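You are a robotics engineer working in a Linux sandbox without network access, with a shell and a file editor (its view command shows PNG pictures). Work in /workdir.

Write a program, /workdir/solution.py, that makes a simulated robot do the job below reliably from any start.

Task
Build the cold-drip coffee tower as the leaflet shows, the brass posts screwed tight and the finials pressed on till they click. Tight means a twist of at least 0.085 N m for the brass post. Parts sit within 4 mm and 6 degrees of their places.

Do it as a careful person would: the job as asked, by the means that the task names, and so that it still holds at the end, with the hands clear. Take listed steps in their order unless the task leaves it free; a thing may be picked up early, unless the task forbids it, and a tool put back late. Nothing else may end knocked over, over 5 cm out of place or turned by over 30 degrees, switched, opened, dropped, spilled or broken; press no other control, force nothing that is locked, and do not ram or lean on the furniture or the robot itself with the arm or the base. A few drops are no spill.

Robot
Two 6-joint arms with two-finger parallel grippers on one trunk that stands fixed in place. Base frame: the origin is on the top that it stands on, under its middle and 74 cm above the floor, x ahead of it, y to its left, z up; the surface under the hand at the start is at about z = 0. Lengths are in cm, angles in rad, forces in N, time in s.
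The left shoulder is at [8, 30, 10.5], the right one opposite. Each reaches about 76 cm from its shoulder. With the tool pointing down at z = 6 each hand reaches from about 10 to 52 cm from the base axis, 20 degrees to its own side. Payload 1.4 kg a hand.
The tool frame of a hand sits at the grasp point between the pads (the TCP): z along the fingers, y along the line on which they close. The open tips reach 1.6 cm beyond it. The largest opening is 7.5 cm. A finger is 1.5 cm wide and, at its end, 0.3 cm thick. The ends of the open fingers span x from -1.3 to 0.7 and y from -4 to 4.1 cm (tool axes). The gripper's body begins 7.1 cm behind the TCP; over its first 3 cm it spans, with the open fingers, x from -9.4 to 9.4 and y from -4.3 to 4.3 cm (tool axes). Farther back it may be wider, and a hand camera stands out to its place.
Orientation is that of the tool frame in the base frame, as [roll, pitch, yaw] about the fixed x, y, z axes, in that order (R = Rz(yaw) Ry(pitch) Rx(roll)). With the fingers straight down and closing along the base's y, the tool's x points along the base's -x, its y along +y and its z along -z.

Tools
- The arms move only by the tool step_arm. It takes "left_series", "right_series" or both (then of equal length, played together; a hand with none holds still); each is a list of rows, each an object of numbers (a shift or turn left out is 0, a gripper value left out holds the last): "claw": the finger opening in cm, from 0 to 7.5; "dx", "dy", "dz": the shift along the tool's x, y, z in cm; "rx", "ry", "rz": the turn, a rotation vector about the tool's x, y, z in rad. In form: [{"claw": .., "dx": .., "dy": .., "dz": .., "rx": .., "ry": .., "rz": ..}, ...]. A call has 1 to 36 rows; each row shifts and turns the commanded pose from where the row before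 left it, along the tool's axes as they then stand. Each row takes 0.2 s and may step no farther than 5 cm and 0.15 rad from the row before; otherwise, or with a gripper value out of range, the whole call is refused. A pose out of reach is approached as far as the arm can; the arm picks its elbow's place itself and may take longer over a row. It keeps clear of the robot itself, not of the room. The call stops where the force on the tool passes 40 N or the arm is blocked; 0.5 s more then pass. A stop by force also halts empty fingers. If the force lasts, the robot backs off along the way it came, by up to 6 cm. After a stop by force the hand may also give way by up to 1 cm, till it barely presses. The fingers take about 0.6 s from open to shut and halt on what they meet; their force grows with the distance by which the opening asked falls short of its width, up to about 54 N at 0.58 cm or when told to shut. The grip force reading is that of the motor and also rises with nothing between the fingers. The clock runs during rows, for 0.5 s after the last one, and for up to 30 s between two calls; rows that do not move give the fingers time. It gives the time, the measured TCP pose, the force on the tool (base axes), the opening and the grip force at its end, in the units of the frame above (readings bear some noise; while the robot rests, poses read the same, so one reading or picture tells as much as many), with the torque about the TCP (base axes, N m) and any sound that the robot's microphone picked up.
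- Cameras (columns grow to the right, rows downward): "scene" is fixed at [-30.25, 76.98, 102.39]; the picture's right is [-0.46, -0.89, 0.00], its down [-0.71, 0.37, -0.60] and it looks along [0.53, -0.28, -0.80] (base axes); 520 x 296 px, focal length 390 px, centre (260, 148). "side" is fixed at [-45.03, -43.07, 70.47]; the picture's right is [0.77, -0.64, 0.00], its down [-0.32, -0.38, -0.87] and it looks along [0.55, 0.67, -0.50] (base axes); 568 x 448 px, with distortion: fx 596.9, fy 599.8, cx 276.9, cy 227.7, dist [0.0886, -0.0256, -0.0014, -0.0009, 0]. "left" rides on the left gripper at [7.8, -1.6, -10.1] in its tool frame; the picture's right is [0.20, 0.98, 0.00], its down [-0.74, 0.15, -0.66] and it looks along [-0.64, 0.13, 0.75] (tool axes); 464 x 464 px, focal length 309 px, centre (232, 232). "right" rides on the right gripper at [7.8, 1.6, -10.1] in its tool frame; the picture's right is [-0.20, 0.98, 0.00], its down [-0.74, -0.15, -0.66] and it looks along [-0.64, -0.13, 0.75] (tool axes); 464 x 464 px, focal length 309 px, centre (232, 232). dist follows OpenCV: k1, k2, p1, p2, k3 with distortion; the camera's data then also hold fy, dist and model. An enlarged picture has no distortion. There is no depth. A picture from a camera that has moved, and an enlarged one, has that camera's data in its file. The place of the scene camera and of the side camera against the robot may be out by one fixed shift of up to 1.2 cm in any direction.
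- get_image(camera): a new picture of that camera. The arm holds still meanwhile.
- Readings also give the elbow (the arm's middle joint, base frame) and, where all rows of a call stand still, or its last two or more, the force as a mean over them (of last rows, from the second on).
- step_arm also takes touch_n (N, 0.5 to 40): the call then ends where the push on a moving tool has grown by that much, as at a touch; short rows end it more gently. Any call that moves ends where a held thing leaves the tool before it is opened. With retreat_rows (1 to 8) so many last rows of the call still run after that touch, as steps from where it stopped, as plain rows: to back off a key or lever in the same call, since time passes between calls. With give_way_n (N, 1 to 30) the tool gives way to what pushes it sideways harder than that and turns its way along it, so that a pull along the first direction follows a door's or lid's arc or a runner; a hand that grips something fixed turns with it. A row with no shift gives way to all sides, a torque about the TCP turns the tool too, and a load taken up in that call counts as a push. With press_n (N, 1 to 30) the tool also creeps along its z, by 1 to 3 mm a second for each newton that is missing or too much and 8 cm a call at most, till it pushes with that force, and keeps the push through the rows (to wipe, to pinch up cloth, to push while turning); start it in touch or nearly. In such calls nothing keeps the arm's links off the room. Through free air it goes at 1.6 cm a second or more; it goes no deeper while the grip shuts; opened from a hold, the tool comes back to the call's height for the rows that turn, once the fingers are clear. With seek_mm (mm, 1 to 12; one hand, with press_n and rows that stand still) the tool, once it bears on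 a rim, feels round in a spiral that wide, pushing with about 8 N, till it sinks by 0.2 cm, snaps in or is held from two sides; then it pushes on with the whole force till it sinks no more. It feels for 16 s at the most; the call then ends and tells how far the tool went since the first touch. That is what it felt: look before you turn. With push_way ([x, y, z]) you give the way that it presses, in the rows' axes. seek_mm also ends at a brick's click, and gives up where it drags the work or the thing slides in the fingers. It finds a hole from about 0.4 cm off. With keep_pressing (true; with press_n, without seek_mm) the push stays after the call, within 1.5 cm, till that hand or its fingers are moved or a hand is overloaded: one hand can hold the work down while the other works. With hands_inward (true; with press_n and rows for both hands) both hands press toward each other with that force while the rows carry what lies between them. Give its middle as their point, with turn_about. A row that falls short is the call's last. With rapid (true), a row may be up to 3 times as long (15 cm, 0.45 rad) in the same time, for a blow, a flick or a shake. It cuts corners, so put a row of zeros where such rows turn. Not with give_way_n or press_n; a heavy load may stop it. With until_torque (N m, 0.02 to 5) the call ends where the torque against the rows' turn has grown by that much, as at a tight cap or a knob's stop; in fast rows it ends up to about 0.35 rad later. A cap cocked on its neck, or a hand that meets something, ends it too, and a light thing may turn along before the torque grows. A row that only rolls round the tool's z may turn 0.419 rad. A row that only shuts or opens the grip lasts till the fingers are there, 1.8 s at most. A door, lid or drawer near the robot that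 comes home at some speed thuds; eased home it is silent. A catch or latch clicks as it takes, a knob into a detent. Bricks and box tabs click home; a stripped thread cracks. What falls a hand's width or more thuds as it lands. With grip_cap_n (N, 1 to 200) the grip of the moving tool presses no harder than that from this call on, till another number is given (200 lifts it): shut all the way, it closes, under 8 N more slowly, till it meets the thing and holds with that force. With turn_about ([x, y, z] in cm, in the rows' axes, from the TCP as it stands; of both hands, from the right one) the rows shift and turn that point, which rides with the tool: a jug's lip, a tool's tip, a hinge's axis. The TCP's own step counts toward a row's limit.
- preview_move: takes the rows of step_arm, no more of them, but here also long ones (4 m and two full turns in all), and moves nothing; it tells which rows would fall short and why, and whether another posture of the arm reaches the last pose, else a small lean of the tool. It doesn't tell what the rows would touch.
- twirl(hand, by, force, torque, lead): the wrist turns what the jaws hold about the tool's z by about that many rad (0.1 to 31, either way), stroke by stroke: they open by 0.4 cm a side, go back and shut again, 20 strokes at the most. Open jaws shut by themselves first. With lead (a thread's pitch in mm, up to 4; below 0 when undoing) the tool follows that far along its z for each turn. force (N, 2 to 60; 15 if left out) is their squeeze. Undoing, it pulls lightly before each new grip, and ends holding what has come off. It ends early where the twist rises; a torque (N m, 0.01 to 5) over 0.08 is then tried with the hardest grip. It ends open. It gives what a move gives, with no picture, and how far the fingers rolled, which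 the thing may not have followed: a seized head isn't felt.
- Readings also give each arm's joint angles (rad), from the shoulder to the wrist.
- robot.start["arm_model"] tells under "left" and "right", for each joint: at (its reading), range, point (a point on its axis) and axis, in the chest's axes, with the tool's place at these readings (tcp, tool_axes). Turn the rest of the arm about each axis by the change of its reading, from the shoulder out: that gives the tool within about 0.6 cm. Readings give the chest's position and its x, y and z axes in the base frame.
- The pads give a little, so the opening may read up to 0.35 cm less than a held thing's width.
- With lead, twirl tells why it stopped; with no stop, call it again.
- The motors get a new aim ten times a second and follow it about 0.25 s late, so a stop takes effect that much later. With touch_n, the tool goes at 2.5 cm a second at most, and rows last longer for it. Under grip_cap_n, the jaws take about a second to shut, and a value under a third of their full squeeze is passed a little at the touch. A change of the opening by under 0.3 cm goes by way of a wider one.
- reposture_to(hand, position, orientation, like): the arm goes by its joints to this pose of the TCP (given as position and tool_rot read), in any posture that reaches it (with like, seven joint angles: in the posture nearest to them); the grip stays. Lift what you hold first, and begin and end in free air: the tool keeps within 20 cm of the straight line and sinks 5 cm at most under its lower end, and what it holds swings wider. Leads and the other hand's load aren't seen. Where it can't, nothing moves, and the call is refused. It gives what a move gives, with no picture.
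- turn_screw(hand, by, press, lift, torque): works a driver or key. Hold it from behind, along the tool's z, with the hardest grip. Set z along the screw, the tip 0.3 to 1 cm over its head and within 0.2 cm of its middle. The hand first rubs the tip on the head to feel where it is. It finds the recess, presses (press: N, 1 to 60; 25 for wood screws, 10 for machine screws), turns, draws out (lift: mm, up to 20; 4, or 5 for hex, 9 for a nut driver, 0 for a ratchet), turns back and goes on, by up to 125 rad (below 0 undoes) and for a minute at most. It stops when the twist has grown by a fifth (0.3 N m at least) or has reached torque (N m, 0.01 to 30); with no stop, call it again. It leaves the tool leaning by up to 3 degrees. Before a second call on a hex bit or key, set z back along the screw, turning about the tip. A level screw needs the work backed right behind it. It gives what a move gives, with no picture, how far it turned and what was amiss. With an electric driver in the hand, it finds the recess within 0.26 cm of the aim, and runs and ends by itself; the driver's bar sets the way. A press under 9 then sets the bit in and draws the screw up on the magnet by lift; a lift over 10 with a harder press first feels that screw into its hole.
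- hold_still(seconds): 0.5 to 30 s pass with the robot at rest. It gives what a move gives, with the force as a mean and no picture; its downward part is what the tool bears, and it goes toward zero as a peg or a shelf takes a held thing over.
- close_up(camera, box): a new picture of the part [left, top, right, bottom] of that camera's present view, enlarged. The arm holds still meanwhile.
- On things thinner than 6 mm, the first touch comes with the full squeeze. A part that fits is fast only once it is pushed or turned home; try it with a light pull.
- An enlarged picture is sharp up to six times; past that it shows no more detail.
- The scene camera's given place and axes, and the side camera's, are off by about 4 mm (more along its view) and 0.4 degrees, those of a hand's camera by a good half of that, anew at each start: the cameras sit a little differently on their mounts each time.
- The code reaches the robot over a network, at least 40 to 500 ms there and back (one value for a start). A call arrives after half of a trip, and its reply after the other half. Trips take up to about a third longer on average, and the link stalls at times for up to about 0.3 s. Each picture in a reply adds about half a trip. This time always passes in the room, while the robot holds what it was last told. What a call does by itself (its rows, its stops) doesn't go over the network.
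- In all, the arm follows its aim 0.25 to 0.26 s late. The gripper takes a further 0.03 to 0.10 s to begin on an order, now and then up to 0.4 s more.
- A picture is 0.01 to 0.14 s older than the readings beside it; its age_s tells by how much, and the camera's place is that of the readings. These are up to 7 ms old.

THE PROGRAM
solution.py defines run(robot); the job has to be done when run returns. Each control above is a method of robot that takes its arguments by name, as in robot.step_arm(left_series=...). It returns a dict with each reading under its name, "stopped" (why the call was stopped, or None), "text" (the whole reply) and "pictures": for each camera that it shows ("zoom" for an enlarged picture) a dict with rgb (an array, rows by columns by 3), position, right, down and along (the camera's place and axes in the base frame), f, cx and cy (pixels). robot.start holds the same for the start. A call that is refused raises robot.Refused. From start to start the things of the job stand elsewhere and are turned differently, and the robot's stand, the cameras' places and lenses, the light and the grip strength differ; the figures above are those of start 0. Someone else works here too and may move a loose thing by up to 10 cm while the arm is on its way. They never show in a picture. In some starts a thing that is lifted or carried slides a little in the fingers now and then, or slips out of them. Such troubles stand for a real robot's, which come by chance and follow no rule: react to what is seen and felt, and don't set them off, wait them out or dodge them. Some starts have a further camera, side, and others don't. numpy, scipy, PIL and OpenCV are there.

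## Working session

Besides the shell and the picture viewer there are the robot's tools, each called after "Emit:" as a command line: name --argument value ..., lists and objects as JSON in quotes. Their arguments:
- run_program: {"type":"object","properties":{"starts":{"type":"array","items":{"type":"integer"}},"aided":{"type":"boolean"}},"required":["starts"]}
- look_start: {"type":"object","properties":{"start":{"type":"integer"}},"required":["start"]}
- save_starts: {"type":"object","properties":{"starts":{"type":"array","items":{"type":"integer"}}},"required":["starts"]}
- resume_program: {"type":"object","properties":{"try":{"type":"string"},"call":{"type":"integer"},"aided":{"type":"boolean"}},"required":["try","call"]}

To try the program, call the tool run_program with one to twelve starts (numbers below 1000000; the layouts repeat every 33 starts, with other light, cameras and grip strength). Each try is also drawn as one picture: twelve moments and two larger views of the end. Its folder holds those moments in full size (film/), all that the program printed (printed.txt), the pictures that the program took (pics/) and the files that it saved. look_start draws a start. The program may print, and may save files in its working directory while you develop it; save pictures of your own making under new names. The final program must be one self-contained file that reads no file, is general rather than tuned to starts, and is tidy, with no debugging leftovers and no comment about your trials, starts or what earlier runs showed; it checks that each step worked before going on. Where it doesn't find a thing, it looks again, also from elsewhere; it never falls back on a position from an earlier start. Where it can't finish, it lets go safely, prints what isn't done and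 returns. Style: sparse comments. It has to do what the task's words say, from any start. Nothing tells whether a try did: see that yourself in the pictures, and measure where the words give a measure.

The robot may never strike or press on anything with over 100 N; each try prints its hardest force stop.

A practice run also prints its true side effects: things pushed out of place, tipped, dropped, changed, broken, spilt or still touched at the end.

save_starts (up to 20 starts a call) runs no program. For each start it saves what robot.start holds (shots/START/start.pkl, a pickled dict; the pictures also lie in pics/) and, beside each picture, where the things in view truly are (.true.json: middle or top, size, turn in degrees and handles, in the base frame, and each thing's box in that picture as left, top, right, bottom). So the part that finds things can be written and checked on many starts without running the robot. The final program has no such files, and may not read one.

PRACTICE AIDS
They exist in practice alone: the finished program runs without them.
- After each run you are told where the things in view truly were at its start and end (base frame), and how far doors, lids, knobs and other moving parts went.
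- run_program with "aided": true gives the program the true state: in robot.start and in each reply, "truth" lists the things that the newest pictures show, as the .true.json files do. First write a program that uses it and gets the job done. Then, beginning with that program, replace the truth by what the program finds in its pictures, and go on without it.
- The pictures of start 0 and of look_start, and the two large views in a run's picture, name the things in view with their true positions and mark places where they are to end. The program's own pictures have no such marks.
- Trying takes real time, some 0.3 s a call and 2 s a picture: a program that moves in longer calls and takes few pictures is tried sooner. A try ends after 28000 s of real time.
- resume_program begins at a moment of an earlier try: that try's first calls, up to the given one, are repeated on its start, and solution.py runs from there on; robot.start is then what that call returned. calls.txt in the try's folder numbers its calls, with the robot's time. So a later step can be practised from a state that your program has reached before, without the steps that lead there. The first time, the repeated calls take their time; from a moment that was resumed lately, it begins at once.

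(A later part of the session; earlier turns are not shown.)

```bash
cd /workdir && sed -n '/^SURVEY/,$p' data/033/113/log.txt | cut -c1-250 | head -150 | awk 'NR>1' | head -175 | grep -v "^ > plan\|^ > carry" | head -70; sed -n '/^STEP 1/,$p' data/033/113/log.txt | cut -c1-250 | head -30
```

```text
STEP 0 brass call 24 t 38.3 cpu 11
 < plan [St(l brass h15 lean22 cost0.2 at [27.67 35.07  0.73]) .. St(l brass h-24 lean22 cost0.6 at [42.05 16.98  2.73])]  cpu1.9
 > take St(l brass h15 lean22 cost0.2 at [27.67 35.07  0.73])
   25 t43 step l n1 claw 4.1  [26.92, 23.05, 13.99] F [2.5, 0.3, 1.2] Tz 0.03 w 4.1 0.0  
   26 t47 step l n18 claw 4.1  [27.27, 35.24, 17.83] F [1.8, 0.2, 1.7] Tz -0.02 w 4.1 0.1  
   27 look left f309 cpu0.3 baseB:0.90/29 deckL:0.90/91 deckL:0.88/78 brassL:0.82/89 brassL:0.82/100 brassL:0.84/92 blackL:0.79/27 blackL:0.84/53 
   28 t50 step l n8   [27.26, 35.52, 9.32] F [0.0, -0.2, 1.1] Tz 0.05 w 4.1 0.1  
   29 t51 step l n1 claw 0.0 {'grip_cap_n': 200} [27.28, 35.42, 9.3] F [2.5, 0.9, 2.3] Tz 0.02 w 1.61 50.5  
   30 t53 step l n7   [27.57, 35.45, 17.91] F [-1.2, 0.2, 1.1] Tz -0.01 w 0.0 29.4 stopped in row 7 (left hand): the held thing left the tool; the commanded pose is now the measured one stopped in row 7 (left hand): the held thing left the tool; the 
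 > lose Part(brass [27.81 35.16  9.35] tilt 0.2)
## the brass slipped out of the fingers; trying again
 > peek   
   31 t56 step l n4   [25.92, 30.62, 18.06] F [-1.2, 1.3, -2.6] Tz -0.06 w 0.0 29.8  
   32 look left f309 cpu4.9 baseB:0.89/36 deckL:0.82/84 deckL:0.89/75 brassL:0.84/95 brassL:0.90/95 blackL:0.86/100 blackL:0.87/100 blackL:0.90/74 MISSING brass
 > peek   
   33 t63 step l n4   [24.95, 27.11, 18.61] F [-1.9, 0.5, -2.0] Tz 0.01 w 0.0 29.4  
   34 look left f309 cpu4.8 baseB:0.90/63 deckL:0.80/55 deckL:0.88/77 finiaL:0.78/77 brassL:0.86/88 brassL:0.88/100 blackL:0.87/100 blackL:0.87/100 blackL:0.95/62 MISSING brass
 > peek   
   35 t70 step l n5   [24.72, 15.33, 17.54] F [-0.6, 1.8, -2.6] Tz -0.02 w 0.0 30.2  
   36 look left f309 cpu5.2 baseB:0.89/92 deckL:0.81/64 deckL:0.88/100 wideL:0.68/54 finiaL:0.85/100 finiaL:0.86/80 finiaL:0.68/86 brassL:0.87/100 brassL:0.90/39 blackL:0.86/100 blackL:0.98/44 MISSING brass
 > peek   
   37 t77 step l n4   [23.67, 18.37, 17.95] F [1.2, -1.2, 2.5] Tz -0.04 w 0.0 29.3  
   38 look left f309 cpu5.0 baseB:0.89/100 deckL:0.73/38 deckL:0.88/56 finiaL:0.79/100 finiaL:0.81/75 brassL:0.89/88 brassL:0.87/84 blackL:0.89/100 blackL:0.93/100 blackL:0.91/100 valveL:0.87/33 
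 > peek   None 60 [ 0.46  0.66 -0.6 ]
   39 t86 step l n15   [29.44, 37.98, 15.22] F [0.0, -1.2, 0.5] Tz 0.04 w 0.0 29.6  
   40 look left f309 cpu0.4 baseB:0.94/77 deckL:0.86/97 lidL:0.87/100 beakeL:0.81/100 spreaL:0.79/100 filteL:0.83/52 finiaL:0.88/61 finiaL:0.87/100 brassL:0.77/61 blackL:0.88/77 brassL:0.27/43 
 > peek   None 60 [ 0.46  0.66 -0.6 ]
   41 t88 step l n5   [29.03, 40.12, 14.01] F [2.8, 1.9, 0.9] Tz -0.02 w 0.0 29.1  
   42 look left f309 cpu0.4 baseB:0.92/90 deckL:0.84/88 deckL:0.91/31 beakeL:0.81/66 wideL:0.81/100 filteL:0.75/25 finiaL:0.82/72 brassL:0.86/85 brassL:0.79/34 blackL:0.91/71 brassL:0.41/46 
 > lose Part(brass [28.81 35.42  1.26] tilt 88.9)
   43 look side f1035 cpu3.5 baseB:0.90/48 deckL:0.83/100 deckL:0.87/75 collaL:0.90/100 lidL:0.81/23 narroL:0.69/74 spreaL:0.77/29 finiaL:0.87/100 brassL:0.76/32 blackL:0.69/31 MISSING brass
 > peek   
   44 t97 step l n18   [19.65, 40.85, 17.16] F [0.6, 2.8, 1.1] Tz -0.05 w 0.0 29.0  
   45 look left f309 cpu3.6 deckL:0.82/62 deckL:0.87/77 brassL:0.93/100 brassL:0.91/53 blackL:0.80/100 blackL:0.84/100 blackL:0.82/100 valveL:0.84/81 MISSING brass
 > peek   
   46 t103 step r n7   [20.18, -0.76, 24.41] F [-2.4, -3.4, -3.8] Tz 0.0 w 7.49 0.2  
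   47 look right f309 cpu0.6 baseB:0.91/100 deckL:0.82/63 deckL:0.81/50 narroL:0.81/68 finiaL:0.86/100 finiaL:0.91/100 finiaL:0.90/100 brassL:0.84/100 brassL:0.81/88 blackL:0.74/100 blackL:0.70/100 blackL:0.77/77 valveL:0.72/48 
 > peek   None 60 [ 0.13  0.91 -0.4 ]
   48 t107 step l n12   [28.7, 38.27, 13.65] F [1.4, 1.4, 2.4] Tz 0.04 w 0.0 29.1  
   49 look left f309 cpu0.3 deckL:0.84/99 deckL:0.86/62 brassL:0.86/100 brassL:0.86/99 brassL:0.84/100 blackL:0.80/16 blackL:0.72/59 blackL:0.92/7 
 < plan [St(l brass h27 lean16 cost0.4 at [24.89 45.71  0.76]) .. St(l brass h-12 lean16 cost0.6 at [42.09 17.    2.72])]  cpu2.2
 > take St(l brass h27 lean16 cost0.4 at [24.89 45.71  0.76])
   50 t112 step l n8 claw 4.1  [24.29, 46.51, 17.71] F [0.4, 0.9, 2.6] Tz 0.05 w 4.09 0.0  
   51 look left f309 cpu0.2 deckL:0.87/84 deckL:0.86/81 brassL:0.90/85 brassL:0.92/84 brassL:0.86/100 blackL:0.91/38 valveL:0.82/100 
   52 t115 step l n8   [24.15, 46.54, 9.16] F [0.2, -0.7, 0.8] Tz 0.03 w 4.09 0.0  
   53 t116 step l n1 claw 0.0 {'grip_cap_n': 200} [24.22, 46.54, 9.08] F [0.8, 0.7, -1.0] Tz 0.02 w 1.63 51.1  
   54 t118 step l n7   [24.2, 46.63, 17.82] F [-2.1, -2.1, -3.0] Tz 0.05 w 1.63 51.1  
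 > set_down St(l brass h-6 lean16 cost0.6 at [42.09 17.    2.72])
   55 t122 step l n11   [41.67, 16.54, 17.43] F [-4.8, 1.3, -4.1] Tz 0.0 w 1.63 51.2  
   56 look left f309 cpu0.3 baseB:0.94/34 deckL:0.85/20 beakeL:0.79/11 wideL:0.71/100 finiaL:0.89/58 brassH:0.89/75 
   57 t124 step l n5   [41.62, 16.6, 13.56] F [5.4, -1.4, 0.2] Tz -0.03 w 1.63 50.9  
   58 t125 step l n5   [41.8, 16.76, 12.3] F [3.9, -2.3, 0.0] Tz 0.04 w 1.63 50.5  
   59 look left f772 cpu0.3 baseB:0.92/22 finiaL:0.79/75 brassH:0.79/31 
   60 t127 step l n2   [41.7, 16.56, 12.25] F [3.3, -2.5, 0.2] Tz -0.04 w 1.63 50.1  
   61 look left f776 cpu0.2 baseB:0.93/21 finiaL:0.82/76 brassH:0.79/30 
   62 t128 step l n2   [41.69, 16.56, 12.28] F [3.9, -0.2, -0.5] Tz 0.0 w 1.63 51.6  
   63 look left f776 cpu0.2 baseB:0.93/21 finiaL:0.83/76 brassH:0.78/30 
 < line_up None off [-0.04  0.09  1.16] h 1.16 tilt 0.3 cpu0.8
   64 t130 step l n4   [41.55, 16.56, 11.95] F [4.2, -0.8, 0.8] Tz 0.0 w 1.63 51.4  
   65 t132 step l n4   [41.56, 16.73, 11.84] F [1.4, -0.4, 8.3] Tz 0.04 w 1.63 51.4  
 < lower  off [-0.22  0.09  0.73] h 0.83 tilt 0.2 cpu0.0
   66 t135 step l n14   [41.74, 16.71, 11.49] F [3.5, -2.4, 0.7] Tz 0.06 w 1.63 51.3  
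 < twist None off [-0.03 -0.02  0.39] h 0.39 tilt 0.1 cpu0.0
   67 t137 step l n4   [41.75, 16.61, 11.14] F [-1.5, 0.7, 0.6] Tz -0.03 w 1.63 50.4  
   68 t138 step l n2   [41.73, 16.49, 10.96] F [0.5, -0.4, 6.0] Tz -0.01 w 1.63 51.1  
 < lower  off [ 0.02 -0.02 -0.12] h -0.06 tilt 0.1 cpu0.0
   69 t139 step l n1 claw 3.3  [41.83, 16.52, 10.81] F [2.5, -1.8, 0.4] Tz 0.01 w 3.3 0.0  
   70 t141 step l n6   [42.03, 16.59, 17.97] F [-5.3, 2.0, -2.9] Tz 0.01 w 3.3 0.1  
 > confirm left Part(brass [42.09 16.99  2.74] tilt 0.1) Place(brass [42.08 16.99  2.74])
   71 look left f309 cpu0.2 baseB:0.97/22 deckL:0.86/20 beakeL:0.73/8 wideL:0.71/100 finiaL:0.83/75 brassB:0.80/100 
STEP 1 brass call 108 t 264.6 cpu 51
 > carry Place(brass [26.31 40.38  0.77]) Place(brass [33.84 12.21  2.73])
 > plan Place(brass [26.31 40.38  0.77]) Place(brass [33.84 12.21  2.73])
## no way to carry the brass; trying again
 > carry Place(brass [26.31 40.38  0.77]) Place(brass [33.84 12.21  2.73])
 > plan Place(brass [26.31 40.38  0.77]) Place(brass [33.84 12.21  2.73])
## no way to carry the brass; trying again
 > carry Place(brass [26.31 40.38  0.77]) Place(brass [33.84 12.21  2.73])
 > plan Place(brass [26.31 40.38  0.77]) Place(brass [33.84 12.21  2.73])
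## no way to carry the brass; trying again
 > carry Place(brass [26.31 40.38  0.77]) Place(brass [33.84 12.21  2.73])
 > plan Place(brass [26.31 40.38  0.77]) Place(brass [33.84 12.21  2.73])
## no way to carry the brass; trying again
 > carry Place(brass [26.31 40.38  0.77]) Place(brass [33.84 12.21  2.73])
 > plan Place(brass [26.31 40.38  0.77]) Place(brass [33.84 12.21  2.73])
## no way to carry the brass; trying again
 > carry Place(brass [26.31 40.38  0.77]) Place(brass [33.84 12.21  2.73])
 > plan Place(brass [26.31 40.38  0.77]) Place(brass [33.84 12.21  2.73])
## no way to carry the brass; trying again
 > carry Place(brass [26.31 40.38  0.77]) Place(brass [33.84 12.21  2.73])
 > plan Place(brass [26.31 40.38  0.77]) Place(brass [33.84 12.21  2.73])
## no way to carry the brass; trying again
 > carry Place(brass [26.31 40.38  0.77]) Place(brass [33.84 12.21  2.73])
 > plan Place(brass [26.31 40.38  0.77]) Place(brass [33.84 12.21  2.73])
## no way to carry the brass; trying again
 > carry Place(brass [26.31 40.38  0.77]) Place(brass [33.84 12.21  2.73])
 > plan Place(brass [26.31 40.38  0.77]) Place(brass [33.84 12.21  2.73])
## no way to carry the brass; trying again
 > carry Place(brass [26.31 40.38  0.77]) Place(brass [33.84 12.21  2.73])
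 > plan Place(brass [26.31 40.38  0.77]) Place(brass [33.84 12.21  2.73])
```

View /workdir/runs/033_start113/film.png

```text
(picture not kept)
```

```bash
cd /workdir; ls; wc -l src/*.py; ls dev data data/033
```

```text
data
dev
final_031.py
my
pics
runs
shots
solution.py
src
src_bak_022
src_bak_023
src_bak_024
src_bak_026
src_bak_028
src_bak_030
start0
   337 src/a_geom.py
   258 src/b_est.py
   131 src/c_arm.py
   134 src/d_see.py
   195 src/e_plan.py
   572 src/f_bench.py
   166 src/g_grip.py
   556 src/h_job.py
  2349 total
data:
014_start15
015_start1
015_start13
015_start17
015_start19
015_start21
015_start23
015_start27
015_start3
015_start30
015_start4
015_start6
015_start7
020
022
023
024
026
027
029
033
prev.pkl
real_refused.pkl

data/033:
108
110
111
112
113
114
115
116
124
133
138
155

dev:
axis.py
ba.py
ba1.py
ba2.py
base.py
bias.py
cal.py
ctx.sh
ed.py
exp1.py
exp2.py
exp3.py
exp4.py
exp5.py
exp6.py
exp7.py
filt.py
final.py
geo.json
geo.py
keep.sh
lib1.py
lie_eval.py
lk.py
mk.py
mock.py
mock0.py
mock_lie.py
mocks.sh
moved.py
off.py
probe_self.py
selffit.py
shape.py
slide_eval.py
slides.py
stack.py
sum.sh
tight.py
tour1.py
tour2.py
tour3.py
tour4.py
tour5.py
tour6.py
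valve.py
wrap.py
zoom.py
```

```bash
cd /workdir; cat src/h_job.py
```

```text
# ---------------------------------------------------------------- the job

class Builder(Bench):
    def __init__(self, robot):
        super().__init__(robot)
        self.setbacks = 0

    def whim(self):
        """A random cost, so that what has failed is tried in another way."""
        return 0.4 * self.setbacks * self.rng.random()

    def built(self, kind):
        return [part for part in self.parts if part.kind == kind and part.state == 'built']

    def holder(self):
        return next((arm for arm in self.arms.values() if arm.load), None)

    def loose(self, kind):
        return [part for part in self.parts if part.kind == kind and part.state == 'loose']

    def nearest_arms(self, part):
        return sorted(self.arms.values(), key=lambda arm: norm(arm.foot - part.position()))

    # -------- planning

    def plan(self, sources, seat):
        """The stations at which a hand takes a part and sets it down: at the seat or, if no one grip serves well, on the table."""
        @functools.cache
        def space(arm, place):
            lifted = [place.parent] if place in sources else [source.parent for source in sources if source.parent.way or fallen]
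            return self.space(arm, lifted, True, 0.05)

        @functools.cache
        def choices(hand, place):
            arm, (_, grip) = hands[hand]
            yaw = yaw_of((place.parent if place in sources else self.base).pose())
            return stations(space(arm, place), place, grip, yaw + HEADINGS, self.whim)

        def leg(origins, goal):
            options = []
            for hand, (_, (lean, _)) in enumerate(hands):
                extra = 0.5 * ((lean - 22 * DEG) / (25 * DEG)) ** 2 + self.whim()
                for origin in [origin for origin in origins if (fallen or choices(hand, goal)) and choices(hand, origin)]:
                    turns = len(HEADINGS) // 3 if seat.kind == 'deck' and origin.parent and goal.parent else 1
                    options += [(extra, *[[station for k, station in choices(hand, place).items() if k % turns == turn]
                                          for place in (origin, goal)]) for turn in range(turns)]
            return best_pair(options)

        def tight(route):
            return sum(station.tight() for station in route) if route else 9

        def upright():
            best = leg(sources, seat)
            if tight(best) and not (best and seat.kind == 'valve'):
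                ends = [best_of([s for hand in range(len(hands)) for place in places for s in choices(hand, place).values()])
                        for places in (sources, [seat])]
                for place in self.free_places(seat.kind, arms) if all(ends) else []:
                    if tight(best) > tight(ends) and (first := leg(sources, place)) and (second := leg([place], seat)):
                        best = min(best, first + second, key=tight)
            return best

        def raising():
            goals = [seat] if seat.kind == 'valve' else self.standing_places(seat.kind, arms, 6)
            for goal in goals:
                if route := leg(sources, goal):
                    return route
            for place in self.lying_places(seat.kind, arms):
                if (route := leg(sources, place)) and any(leg([place], goal) for goal in goals):
                    return route
            return None

        arms, fallen = self.nearest_arms(sources[0].parent), sources[0].tilt > 0
        hands = list(itertools.product(arms, lying_grips(seat.kind) if fallen else grips_of(seat.kind)))
        route = raising() if fallen else upright()
        if not route:
            self.daring = min(self.daring + 1, 4)
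            raise Trouble(f'no way to carry the {seat.kind}')
        return route[:2]

    def free_spots(self, radius, arms):
        """Spots of the table that are clear within that radius, those first that suit these arms best."""
        space = self.space(arms[0], alone=True)
        spots = SPOTS[REACHED] * [1, 1, 0]
        room = np.array([(norm((space.points - spot)[:, :2], axis=1) - space.radii)[space.points[:, 2] < 20].min() for spot in spots])
        inside = (spots[:, :2] @ space.fence[:, :2].T + space.fence[:, 2]).max(1) < 2 - radius
        cost = sum(((norm((spots - arm.foot)[:, :2], axis=1) - 30) / 12) ** 2 for arm in arms) - np.minimum(room - radius, 7) / 2
        return [spots[k] for k in np.argsort(cost) if inside[k] and room[k] > radius + 2][:14]

    def free_places(self, kind, arms, tilt=0.0):
        return [Place(kind, None, spot, open_way(kind, 0, 0.3), tilt) for spot in self.free_spots(RADIUS[kind], arms)]

    def standing_places(self, kind, arms, count):
        """Where a part can be stood up. A squat one rights itself from a tilt."""
        tilts = np.array([0, 12, 25, 35] if kind == 'filter' else [0, 12, 25] if kind == 'finial' else [0]) * DEG
        return [place for tilt in tilts for arm in arms for place in self.free_places(kind, [arm], tilt)[:count]]

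    def lying_places(self, kind, arms):
        spots = [spot for arm in arms for spot in self.free_spots(max(HEIGHT[kind] / 2, RADIUS[kind]), [arm])[:6]]
        return [Place(kind, None, spot - rz(yaw) @ (HEIGHT[kind] / 2, 0, 0), open_way(kind, 0, 0.3), LYING[kind], yaw)
                for spot in spots for yaw in HEADINGS[::5]]

    def access(self, part, coming=()):
        """0 if a hand can take the part well with these further points in the way, 1 if barely, 2 if not at all."""
        place, grade = place_of(part), 2
        spaces = [self.space(arm, [part], True, 0.05, coming) for arm in self.nearest_arms(part)]
        for (_, grip), space in itertools.product(sorted(grips_of(part.kind), key=lambda grip: abs(grip[0] - 28 * DEG)), spaces):
            if best := best_of(stations(space, place, grip, HEADINGS[::2], float).values()):
                grade = int(best.tight())
            if grade == 0:
                break
        return grade

    def plan_delivery(self, arm, place):
        grip, yaw = inverse(arm.load.relative()), yaw_of(self.base.pose())
        headings = yaw + (heading_of(grip) + np.arange(3) * 120 * DEG if place.kind == 'deck' and place.parent else HEADINGS)
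        return best_of(stations(self.space(arm, alone=True, spare=0.03), place, grip, headings, self.whim).values())

    # -------- taking

    def approach(self, station, postures=()):
        """Takes the hand over the station, with the other arm out of the way of these postures too."""
        arm = station.arm
        postures = [*np.linspace(arm.q, station.top, 4), station.way[0][1], *postures]
        self.make_way(self.other(arm), np.vstack([station.space.body(q) for q in postures]))
        self.go(arm, station.top, None if arm.load else station.place.opening)

    def rise(self, station):
        """Lifts the hand out of the column over a place."""
        arm, place = station.arm, station.place
        done = place.floor + (arm.pose() - station.poses[0])[2, 3]
        pivot = station.point + UP * done
        space = self.space(arm, spare=0.0)
        for top in np.arange(place.top - done, 0.3, -1.0):
            way = space.column(arm.pose(), pivot, np.linspace(0, top, int(top) + 2)[1:], place.plumb - done - 0.3)
            if way:
                self.follow(arm, [pose for pose, _ in way], step=2.0)
                return

    def reach_round(self, planned, postures=()):
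        """Brings the open fingers round the part, and makes sure on the way that it is still where it was thought."""
        arm, kind, part = planned.arm, planned.place.kind, planned.place.parent
        over = apply(part.pose(), SURFACE[kind])[:, 2].max() - apply(planned.poses[0], TIPS)[:, 2].min() + 1.0
        height = planned.place.top + 0.1
        self.approach(planned, postures)
        try:
            for stop in [over, -1] if planned.place.top > over + 2.5 else [-1]:
                self.look(arm)
                if not part.matched:
                    self.doubt(part)
                    raise Trouble(f'the {kind} is not where it was')
                place = place_of(part) if planned.place.tilt else planned.place
                station = Station(self.space(arm, [part], spare=0.015), place, planned.heading, planned.grip)
                if (part.kind != kind or part.fallen() != (planned.place.tilt > 0) or norm(station.point - planned.point) > 1.5
                        or station.rooms.min() < -0.1):
                    raise Trouble(f'the {kind} has to be taken in another way')
                poses = [station.pose_at(h) for h in [*station.heights[::-1], stop] if max(stop, 0) <= h < height]
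                self.follow(arm, poses, step=1.8, rest=1)
                if norm((arm.pose() - poses[-1])[:3, 3]) > 0.3:
                    self.follow(arm, poses[-1:], rest=1)
                height = stop
        except Trouble:
            self.rise(planned)
            raise

    def take(self, station):
        arm, place, part = station.arm, station.place, station.place.parent
        self.reach_round(station)
        self.claw(arm, 0, 25 if part.kind in GLASSES else 200)
        if not -0.5 < arm.width - GRIPS[part.kind][1] < 0.35:
            self.claw(arm, place.opening)
            self.rise(station)
            self.doubt(part)
            raise Trouble(f'the fingers missed the {part.kind}')
        if part.kind == 'deck' and 1 < part.position()[2] < 2:
            self.rests.append(np.c_[part.position()[:2] + np.vstack([circle(r, 12) for r in (1.5, 3.5, 5.5)]), np.ones(36)])
            part.homes = [Place(part.kind, None, part.position(), place.way)]
        self.in_rack.pop(part, None)
        part.attach(arm)
        part.loosen([0.07, 0.3, 0.07, 1 * DEG, 1 * DEG, 1 * DEG], at(PINCH))
        middle = apply(part.relative(), station.grip[:3, 3] * [0, 0, 1])
        if part.kind != 'deck':
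            self.est.measure(part.motion_against(arm, arm.pose() @ at(middle))[1:2], [-middle[1]], [0.05])
        arm.load, part.state, part.width, part.way, part.handled = part, 'held', arm.width, None, True
        self.rise(station)

    # -------- setting down

    def hold_pose(self, station, height, shift=(0, 0, 0)):
        """The pose of the tool at which its load is at that height over the place, shifted by (x, y, turn)."""
        place, grip, heading = station.place, inverse(station.arm.load.relative()), station.heading
        if place.kind == 'deck' and place.parent:
            heading += wrap(yaw_of(self.base.pose()) - heading + heading_of(grip), 120 * DEG)
        return place.holding(place.point() + rz(heading) @ (*shift[:2], height), heading + shift[2], grip)

    def height_over(self, station):
        """The height of the load over the place, with what the arm bends under a push."""
        return (station.arm.load.position() - station.place.point())[2] + 0.02 * max(station.arm.force[2] - 3, 0)

    def look_closely(self, arm, part, place):
        radius = RADIUS[part.kind] + 1.5
        ring = np.c_[circle(radius, 8), np.zeros(8)]
        return self.look(arm, np.vstack([ring + part.position() + UP * min(HEIGHT[part.kind], 4), ring + place.point()]))

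    def line_up(self, station, height, shift):
        arm, part = station.arm, station.arm.load
        for attempt in range(4):
            self.follow(arm, [self.hold_pose(station, height, shift)], step=1.0, rest=1)
            self.look_closely(arm, part, station.place)
            self.see_load(arm)
            wanted = self.hold_pose(station, height, shift) @ part.relative()
            points = np.c_[BOLTS, np.zeros(3)] if part.kind == 'deck' else np.zeros((1, 3))
            miss = norm((apply(wanted, points) - apply(part.pose(), points))[:, :2], axis=1).max()
            allowed = 0.07 + 0.02 * attempt + 0.04 * (len(points) > 1) if station.place.parent else 0.4
            if miss < allowed and tilt_of(inverse(wanted) @ part.pose()) < 1.5 * DEG:
                return

    def see_load(self, arm):
        if not arm.load.matched:
            arm.load.loosen(SLIDE, at(PINCH))
            self.look(arm)
            if not arm.load.matched:
                raise Trouble(f'the {arm.load.kind} is not seen in the fingers')

    def lower(self, station, floor, shift):
        """Lowers the load in short steps till it bears on something. Tells whether it got down to that height."""
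        arm, goal = station.arm, self.height_over(station)
        while goal > floor - 0.2 and not self.clicked:
            near = any(goal - 1.0 < z < goal + 0.5 for z in station.place.entries + [floor])
            goal = max(goal - (0.35 if near else 0.8), floor - 0.2)
            self.follow(arm, [self.hold_pose(station, goal, shift)], step=0.5, free=False, rest=1)
            if arm.force[2] > TOUCH or self.height_over(station) > goal + LAG:
                break
        return self.clicked or self.height_over(station) < floor + 0.4

    def twist(self, station, shift):
        """Turns the load to and fro while it bears lightly, so that it finds its hole."""
        height = self.height_over(station) - 0.3
        poses = [self.hold_pose(station, height, shift + turn * UP) for turn in (0, -0.1, -0.2, -0.1, 0, 0.1, 0.2, 0.1, 0)]
        self.follow(station.arm, poses, step=1.0, turn=0.08, free=False, rest=1)

    def insert(self, station):
        kind, entries, floor = station.place.kind, station.place.entries, station.place.floor
        for entry, below in zip(entries, [entry + HOVER for entry in entries[1:]] + [floor]):
            for shift in SHIFTS * (1, 1, kind == 'deck') + (BEYOND.get(kind, 0), 0, 0):
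                self.line_up(station, entry + HOVER, shift)
                if self.lower(station, below, shift):
                    break
                if RADIUS[kind] < 1:
                    self.twist(station, shift)
                    if self.lower(station, below, shift):
                        break
                self.look(station.arm)
            else:
                raise Trouble(f'the {kind} does not go in')

    def press_home(self, arm):
        """Pushes the load straight down, harder and harder, till it clicks."""
        for force in range(10, 34, 4):
            if not self.clicked and norm(arm.force) < 28:
                self.play(arm, [pushing(arm.q, arm.frames(), arm.load.position(), force)], step=8, free=False, rest=2)
        if not self.clicked:
            raise Trouble('the finial did not click')

    def bring_down(self, station):
        arm, place = station.arm, station.place
        above = [pose for pose, height in zip(station.poses, station.heights) if height > place.plumb + 0.01]
        self.follow(arm, above[::-1], step=1.8)
        if place.parent:
            self.insert(station)
        else:
            self.line_up(station, HOVER + 0.3, SHIFTS[0])
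            self.lower(station, -0.05, SHIFTS[0])
        if place.kind == 'finial' and place.parent:
            self.press_home(arm)
        if arm.force[2] > TOUCH:
            self.follow(arm, [self.hold_pose(station, self.height_over(station) - 0.05)], step=0.5, free=False, rest=1)

    def set_down(self, station):
        arm, place, part = station.arm, station.place, station.arm.load
        self.approach(station)
        tower = [other for other, line in self.look(arm).items() if other.state == 'built' and len(line.uv) > 30]
        if place.parent and tower and not any(other.matched for other in tower):
            self.find_tower(arm)
            raise Trouble('the tower is not where it was')
        self.see_load(arm)
        station = Station(self.space(arm, spare=0.01), place, station.heading, inverse(part.relative()))
        if station.rooms.min() < -0.1 or place.parent and self.holds_badly(arm):
            raise Trouble(f'the {part.kind} has to be set down in another way')
        self.clicked = False
        try:
            self.bring_down(station)
        except Trouble:
            if not (self.clicked and arm.load):
                self.rise(station)
                raise
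        M = part.pose()
        self.claw(arm, place.opening)
        arm.load, part.state = None, 'loose'
        if place.parent:
            self.base.loosen(spread(0.03, 0, 0, 0.2))
            part.way = place.way
            self.suppose_seated(part, place)
        elif lies(M):
            part.reset(None, frame(M[:3, :3], station.point), spread(1, 0.05, 0.5, 6))
        else:
            part.reset(None, at(place.offset, yaw_of(M)), spread(0.2 + place.tilt, 0.03, 0.3, 1.5))
        part.trusted = part.pose()
        self.rise(station)
        return part

    def holds_badly(self, arm):
        """Tells whether the load has slid so far that it is better taken anew."""
        return apply(inverse(arm.load.relative()), PINCH)[2] > GRIPS[arm.load.kind][0] + 2.1 and arm.load.kind != 'valve'

    def suppose_seated(self, part, place, doubt=1):
        yaw = yaw_of(inverse(place.parent.pose()) @ part.pose())
        part.reset(place.parent, at(place.offset, yaw), doubt * spread(0.15, 0.35, 2.5, 1))

    def find_tower(self, arm):
        self.base.loosen(spread(4, 0, 0, 8))
        for _ in range(3):
            self.look(arm)
            if self.base.matched:
                return
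            self.peek([arm], apply(self.base.pose(), SURFACE['base'][::7]), None, 60)

    def confirm(self, arm, part, place):
        """Checks by sight that a part sits in its place, unless nothing of it can be seen."""
        misses = 0
        for attempt in range(6):
            if attempt:
                self.suppose_seated(part, place, 1 + misses // 2)
                lines = self.peek(self.free_arms(), apply(part.pose(), SURFACE[part.kind][::7]), None, 45)
            else:
                lines = self.look(arm)
            if part in lines:
                miss, tilt = part.relative()[:3, 3] - place.offset, tilt_of(part.relative()) * max(RADIUS[part.kind], 2) ** 0.5
                if lines[part].quality > 0.55 and norm(miss[:2]) < 0.36 and -0.4 < miss[2] < 0.33 and tilt < 5.5 * DEG:
                    return
                misses += 1
            if misses > 3 or misses > 1 and attempt == 5:
                part.state = 'loose'
                if not part.matched:
                    self.lose(part)
                raise Trouble(f'the {part.kind} does not sit in its place')
        self.suppose_seated(part, place)

    def settle(self, part, place, slack_):
        """Takes into the estimate that a part rests in its place."""
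        M = part.relative()
        miss = np.r_[M[:3, 3] - place.offset, np.cross(UP, M[:3, 2])[:2]]
        G = part.motion_against(place.parent, place.parent.pose() @ at(M[:3, 3]))[:5]
        self.est.measure(G, -miss, spread(slack_, 0.05, 0.4, 0)[:5])

    # -------- screwing

    def plan_strokes(self, post):
        """The station from which the post can be turned farthest, and the headings of a stroke."""
        best, least, place = None, np.inf, place_of(post)
        for arm in self.arms.values():
            space, point = self.space(arm, [post], True), place.point()
            for lean in LEANS[(LEANS >= 0) & (LEANS < 0.6)]:
                run, grip, extra = [], grip_of('brass', lean), 1.5 * lean + self.whim() + norm((point - arm.foot)[:2]) / 50
                for heading in bearing(arm.side, point) + np.arange(120, -121, -10) * DEG if extra - 3.6 < least else []:
                    q = space.aim(at(point, heading) @ grip)
                    run = run + [heading] if q is not None and slack(q) > 0.1 and space.clearance(q, place.opening) > 0.8 else []
                    cost = extra - min(len(run) * 10 * DEG, 3.6)
                    if len(run) > 4 and cost < least:
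                        start = best_of([Station(space, place, h, grip, point, 0.3 * (run[0] - h)) for h in run[::2]])
                        if start:
                            best, least = (start, np.array(run)), cost
        if not best:
            raise Trouble('no way to turn the brass post')
        return best

    def tighten(self, post):
        """Turns the post stroke by stroke till it stands firm against a steady twist. Returns the arm that did it."""
        def heading():
            return sweep.mean() + wrap(heading_of(arm.pose()) - sweep.mean())

        def turn_to(goal, sink=0.0, **options):
            headings = np.linspace(heading(), goal, int(abs(goal - heading()) / 0.15) + 2)[1:]
            return self.follow(arm, [at(place.point() - UP * sink, h) @ station.grip for h in headings], 4, 0.135, **options)

        def screw_to(goal, **options):
            """Returns the twist with which the post resists at the end, or infinity if that stopped the hand."""
            before = heading()
            stopped = turn_to(goal, 0.12, free=False, **options)
            post.turned += before - heading()
            return np.inf if stopped else arm.torque[2] + np.cross(arm.position() - place.point(), arm.force)[2] / 100

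        station, sweep = self.plan_strokes(post)
        arm, place, limit, resists, firm = station.arm, station.place, 0.13, False, 0
        self.reach_round(station, [q for h in sweep[::3] if (q := station.space.aim(at(place.point(), h) @ station.grip)) is not None])
        try:
            for _ in range(int(45 / np.ptp(sweep)) + 6):
                if not resists or heading() - sweep[-1] < 0.4:
                    turn_to(min(sweep[0], sweep[-1] + 1.2) if resists else sweep[0])
                self.claw(arm, 0, 200)
                if arm.width < 1.2:
                    raise Trouble('the fingers missed the brass post')
                if resists:  # the joints' friction can also stop a stroke
                    resists = np.median([screw_to(h, rest=2) for h in heading() - 0.05 * np.arange(1, 5)]) > FIRM
                    firm, limit = firm + resists, min(limit + 0.04, 0.25)
                    if resists and post.turned > 17 or firm > 3:
                        return arm
                resists = resists or screw_to(sweep[-1], until_torque=limit) > 0.9 * FIRM
                self.claw(arm, place.opening)
            raise Trouble('the brass post does not get tight')
        finally:
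            if arm.width < place.opening - 0.5:
                self.claw(arm, place.opening)
            turn_to(station.heading)
            self.rise(station)

    # -------- the steps

    def put_aside(self, arm):
        kind = arm.load.kind
        standing_up, laid_down = self.standing_places(kind, [arm], 14), self.lying_places(kind, [arm]) if kind in LYING else []
        for place in laid_down + standing_up if kind == 'valve' else arm.load.homes + standing_up + laid_down:
            if station := self.plan_delivery(arm, place):
                return self.set_down(station)
        raise Trouble(f'no place to put the {kind} down')

    def carry(self, sources, place):
        """Takes a part for the place. Tells whether it is now in the hand; if not, it was set down on the way there."""
        start, end = self.plan(sources, place)
        self.take(start)
        if end.place.parent:
            return True
        self.set_down(self.plan_delivery(start.arm, end.place) or end)
        return False

    def clear_behind(self, seat):
        """Brings parts forward that could not be reached well once the seat is filled."""
        coming = [seat.point() + SURFACE[seat.kind]]
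        for part in self.parts:
            movable = part.state == 'loose' and part.kind != 'valve' and not part.way and not part.fallen()
            if movable and 0 < self.access(part, coming) > self.access(part):
                for place in self.free_places(part.kind, self.nearest_arms(self.base)[:1])[:1]:
                    self.carry([place_of(part)], place)

    def fetch(self, seat):
        """Gets a part for the seat into a hand that can set it there."""
        for _ in range(5):
            self.search(lambda: not any(part.lost() and part.kind == seat.kind for part in self.parts), 10)
            if not self.search(lambda: self.loose(seat.kind)):
                raise Trouble(f'the {seat.kind} is not found')
            parts = self.loose(seat.kind)
            parts = [part for part in parts if part.way] or [part for part in parts if part.fallen()][:1] or parts
            if self.carry([place_of(part) for part in parts], seat):
                return
        raise Trouble(f'no way to carry the {seat.kind}')

    def bring(self, seat):
        """Sets a part of the right kind on the seat. Returns it and the arm that did it."""
        if self.holder() and self.holder().load.kind != seat.kind:
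            self.put_aside(self.holder())
        if not self.holder():
            if self.setbacks < 4:
                self.clear_behind(seat)
            self.fetch(seat)
        arm = self.holder()
        station = self.plan_delivery(arm, seat)
        if not station or self.holds_badly(arm) or self.setbacks % 4 == 3 and seat.kind != 'valve':
            self.put_aside(arm)
            raise Trouble(f'the {seat.kind} has to be taken anew')
        part = self.set_down(station)
        part.state = 'built'
        return part, arm

    def fit(self, seat):
        """Carries out one step of the leaflet, with new attempts where something goes wrong."""
        self.setbacks, self.daring, part = 0, 0, None
        while True:
            try:
                if not part or part.state != 'built':
                    part, arm = self.bring(seat)
                if part.kind != 'finial' and part.turned < 6:
                    self.confirm(arm, part, seat)
                if part.kind != 'brass':
                    return self.settle(part, seat, 0.1)
                part.reset(self.base, at(seat.offset), spread(0.05, 0.2, 1, 0))
                arm = self.tighten(part)
                part.reset(self.base, at(seat.offset - UP * THREAD), spread(0.02, 0.05, 0.4, 0))
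                self.base.loosen(spread(0.1, 0, 0, 1))
                return self.look(arm)
            except Trouble as trouble:
                self.setbacks += 1
                if self.setbacks > 15:
                    raise
                print(f'{trouble}; trying again')

    def inward(self, parent, z, play):
        """The shift that brings a seat towards the tower's axis, so that the offsets of stacked parts do not add up."""
        shift = (self.base.position() - apply(parent.pose(), UP * z)) * [1, 1, 0]
        return min(norm(shift), play) * unit(shift) @ parent.pose()[:3, :3]

    def seat_for(self, kind):
        """The next free seat for that kind of part."""
        if kind == 'brass':
            seats = [Place(kind, self.base, (*xy, 2.4 + THREAD)) for xy in BOLTS]
        elif kind == 'deck':
            seats = [Place(kind, self.base, (0, 0, 21.4 if self.built(kind) else 11.6))]
        else:
            below, z = RESTS_ON[kind]
            parents = sorted(self.built(below), key=lambda part: -part.position()[2])
            seats = [Place(kind, parent, UP * z + self.inward(parent, z, PLAY.get(kind, 0)))
                     for parent in (parents if kind in ('black', 'finial') else parents[:1])]
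        seats = [seat for seat in seats if all(norm(part.position() - seat.point()) > 2 for part in self.built(kind))]
        return max(seats, key=lambda seat: norm((seat.point() - self.nearest_arms(self.base)[0].foot)[:2]))

    def find_studs(self):
        for _ in range(6):
            if self.base.sharpest < 0.11:
                self.base.state = 'built'
                return
            if not self.search(lambda: self.base.state != 'missing'):
                break
            self.peek(self.arms.values(), np.c_[circle(6, 6), np.zeros(6)] + self.base.middle(), None, 36)
        raise Trouble('the studs of the base are not seen')

    def leave(self):
        """Lets go of whatever is held and takes both hands away from the tower."""
        for arm in self.arms.values():
            with contextlib.suppress(Trouble):
                if arm.load:
                    self.put_aside(arm)
            with contextlib.suppress(Trouble):
                self.make_way(arm, self.base.position() + np.array([(*p, z) for p in circle(8, 12) for z in range(0, 33, 4)]))


RESTS_ON = {
    'beaker': ('base', 1.25), 'collar': ('beaker', 6.7), 'narrow': ('deck', -0.55), 'filter': ('narrow', 1.8),
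    'spreader': ('narrow', 5.9), 'black': ('brass', 10.2), 'finial': ('black', 9.8), 'wide': ('deck', -0.62),
    'valve': ('wide', 0.3), 'lid': ('wide', 6.5),
}
PLAY = dict.fromkeys(('collar', 'narrow', 'spreader', 'wide', 'lid'), 0.07)
LEAFLET = [*['brass'] * 3, 'beaker', 'collar', 'deck', 'narrow', 'filter', 'spreader', *['black'] * 3, 'deck', *['finial'] * 3,
           'wide', 'valve', 'lid']


def run(robot):
    builder, steps = Builder(robot), list(LEAFLET)
    try:
        builder.survey()
        builder.find_studs()
        while steps:
            builder.fit(builder.seat_for(steps[0]))
            steps.pop(0)
    except Exception as trouble:
        print(f'Stopped: {trouble}. Not done: {", ".join(steps)}.')
    builder.leave()
```

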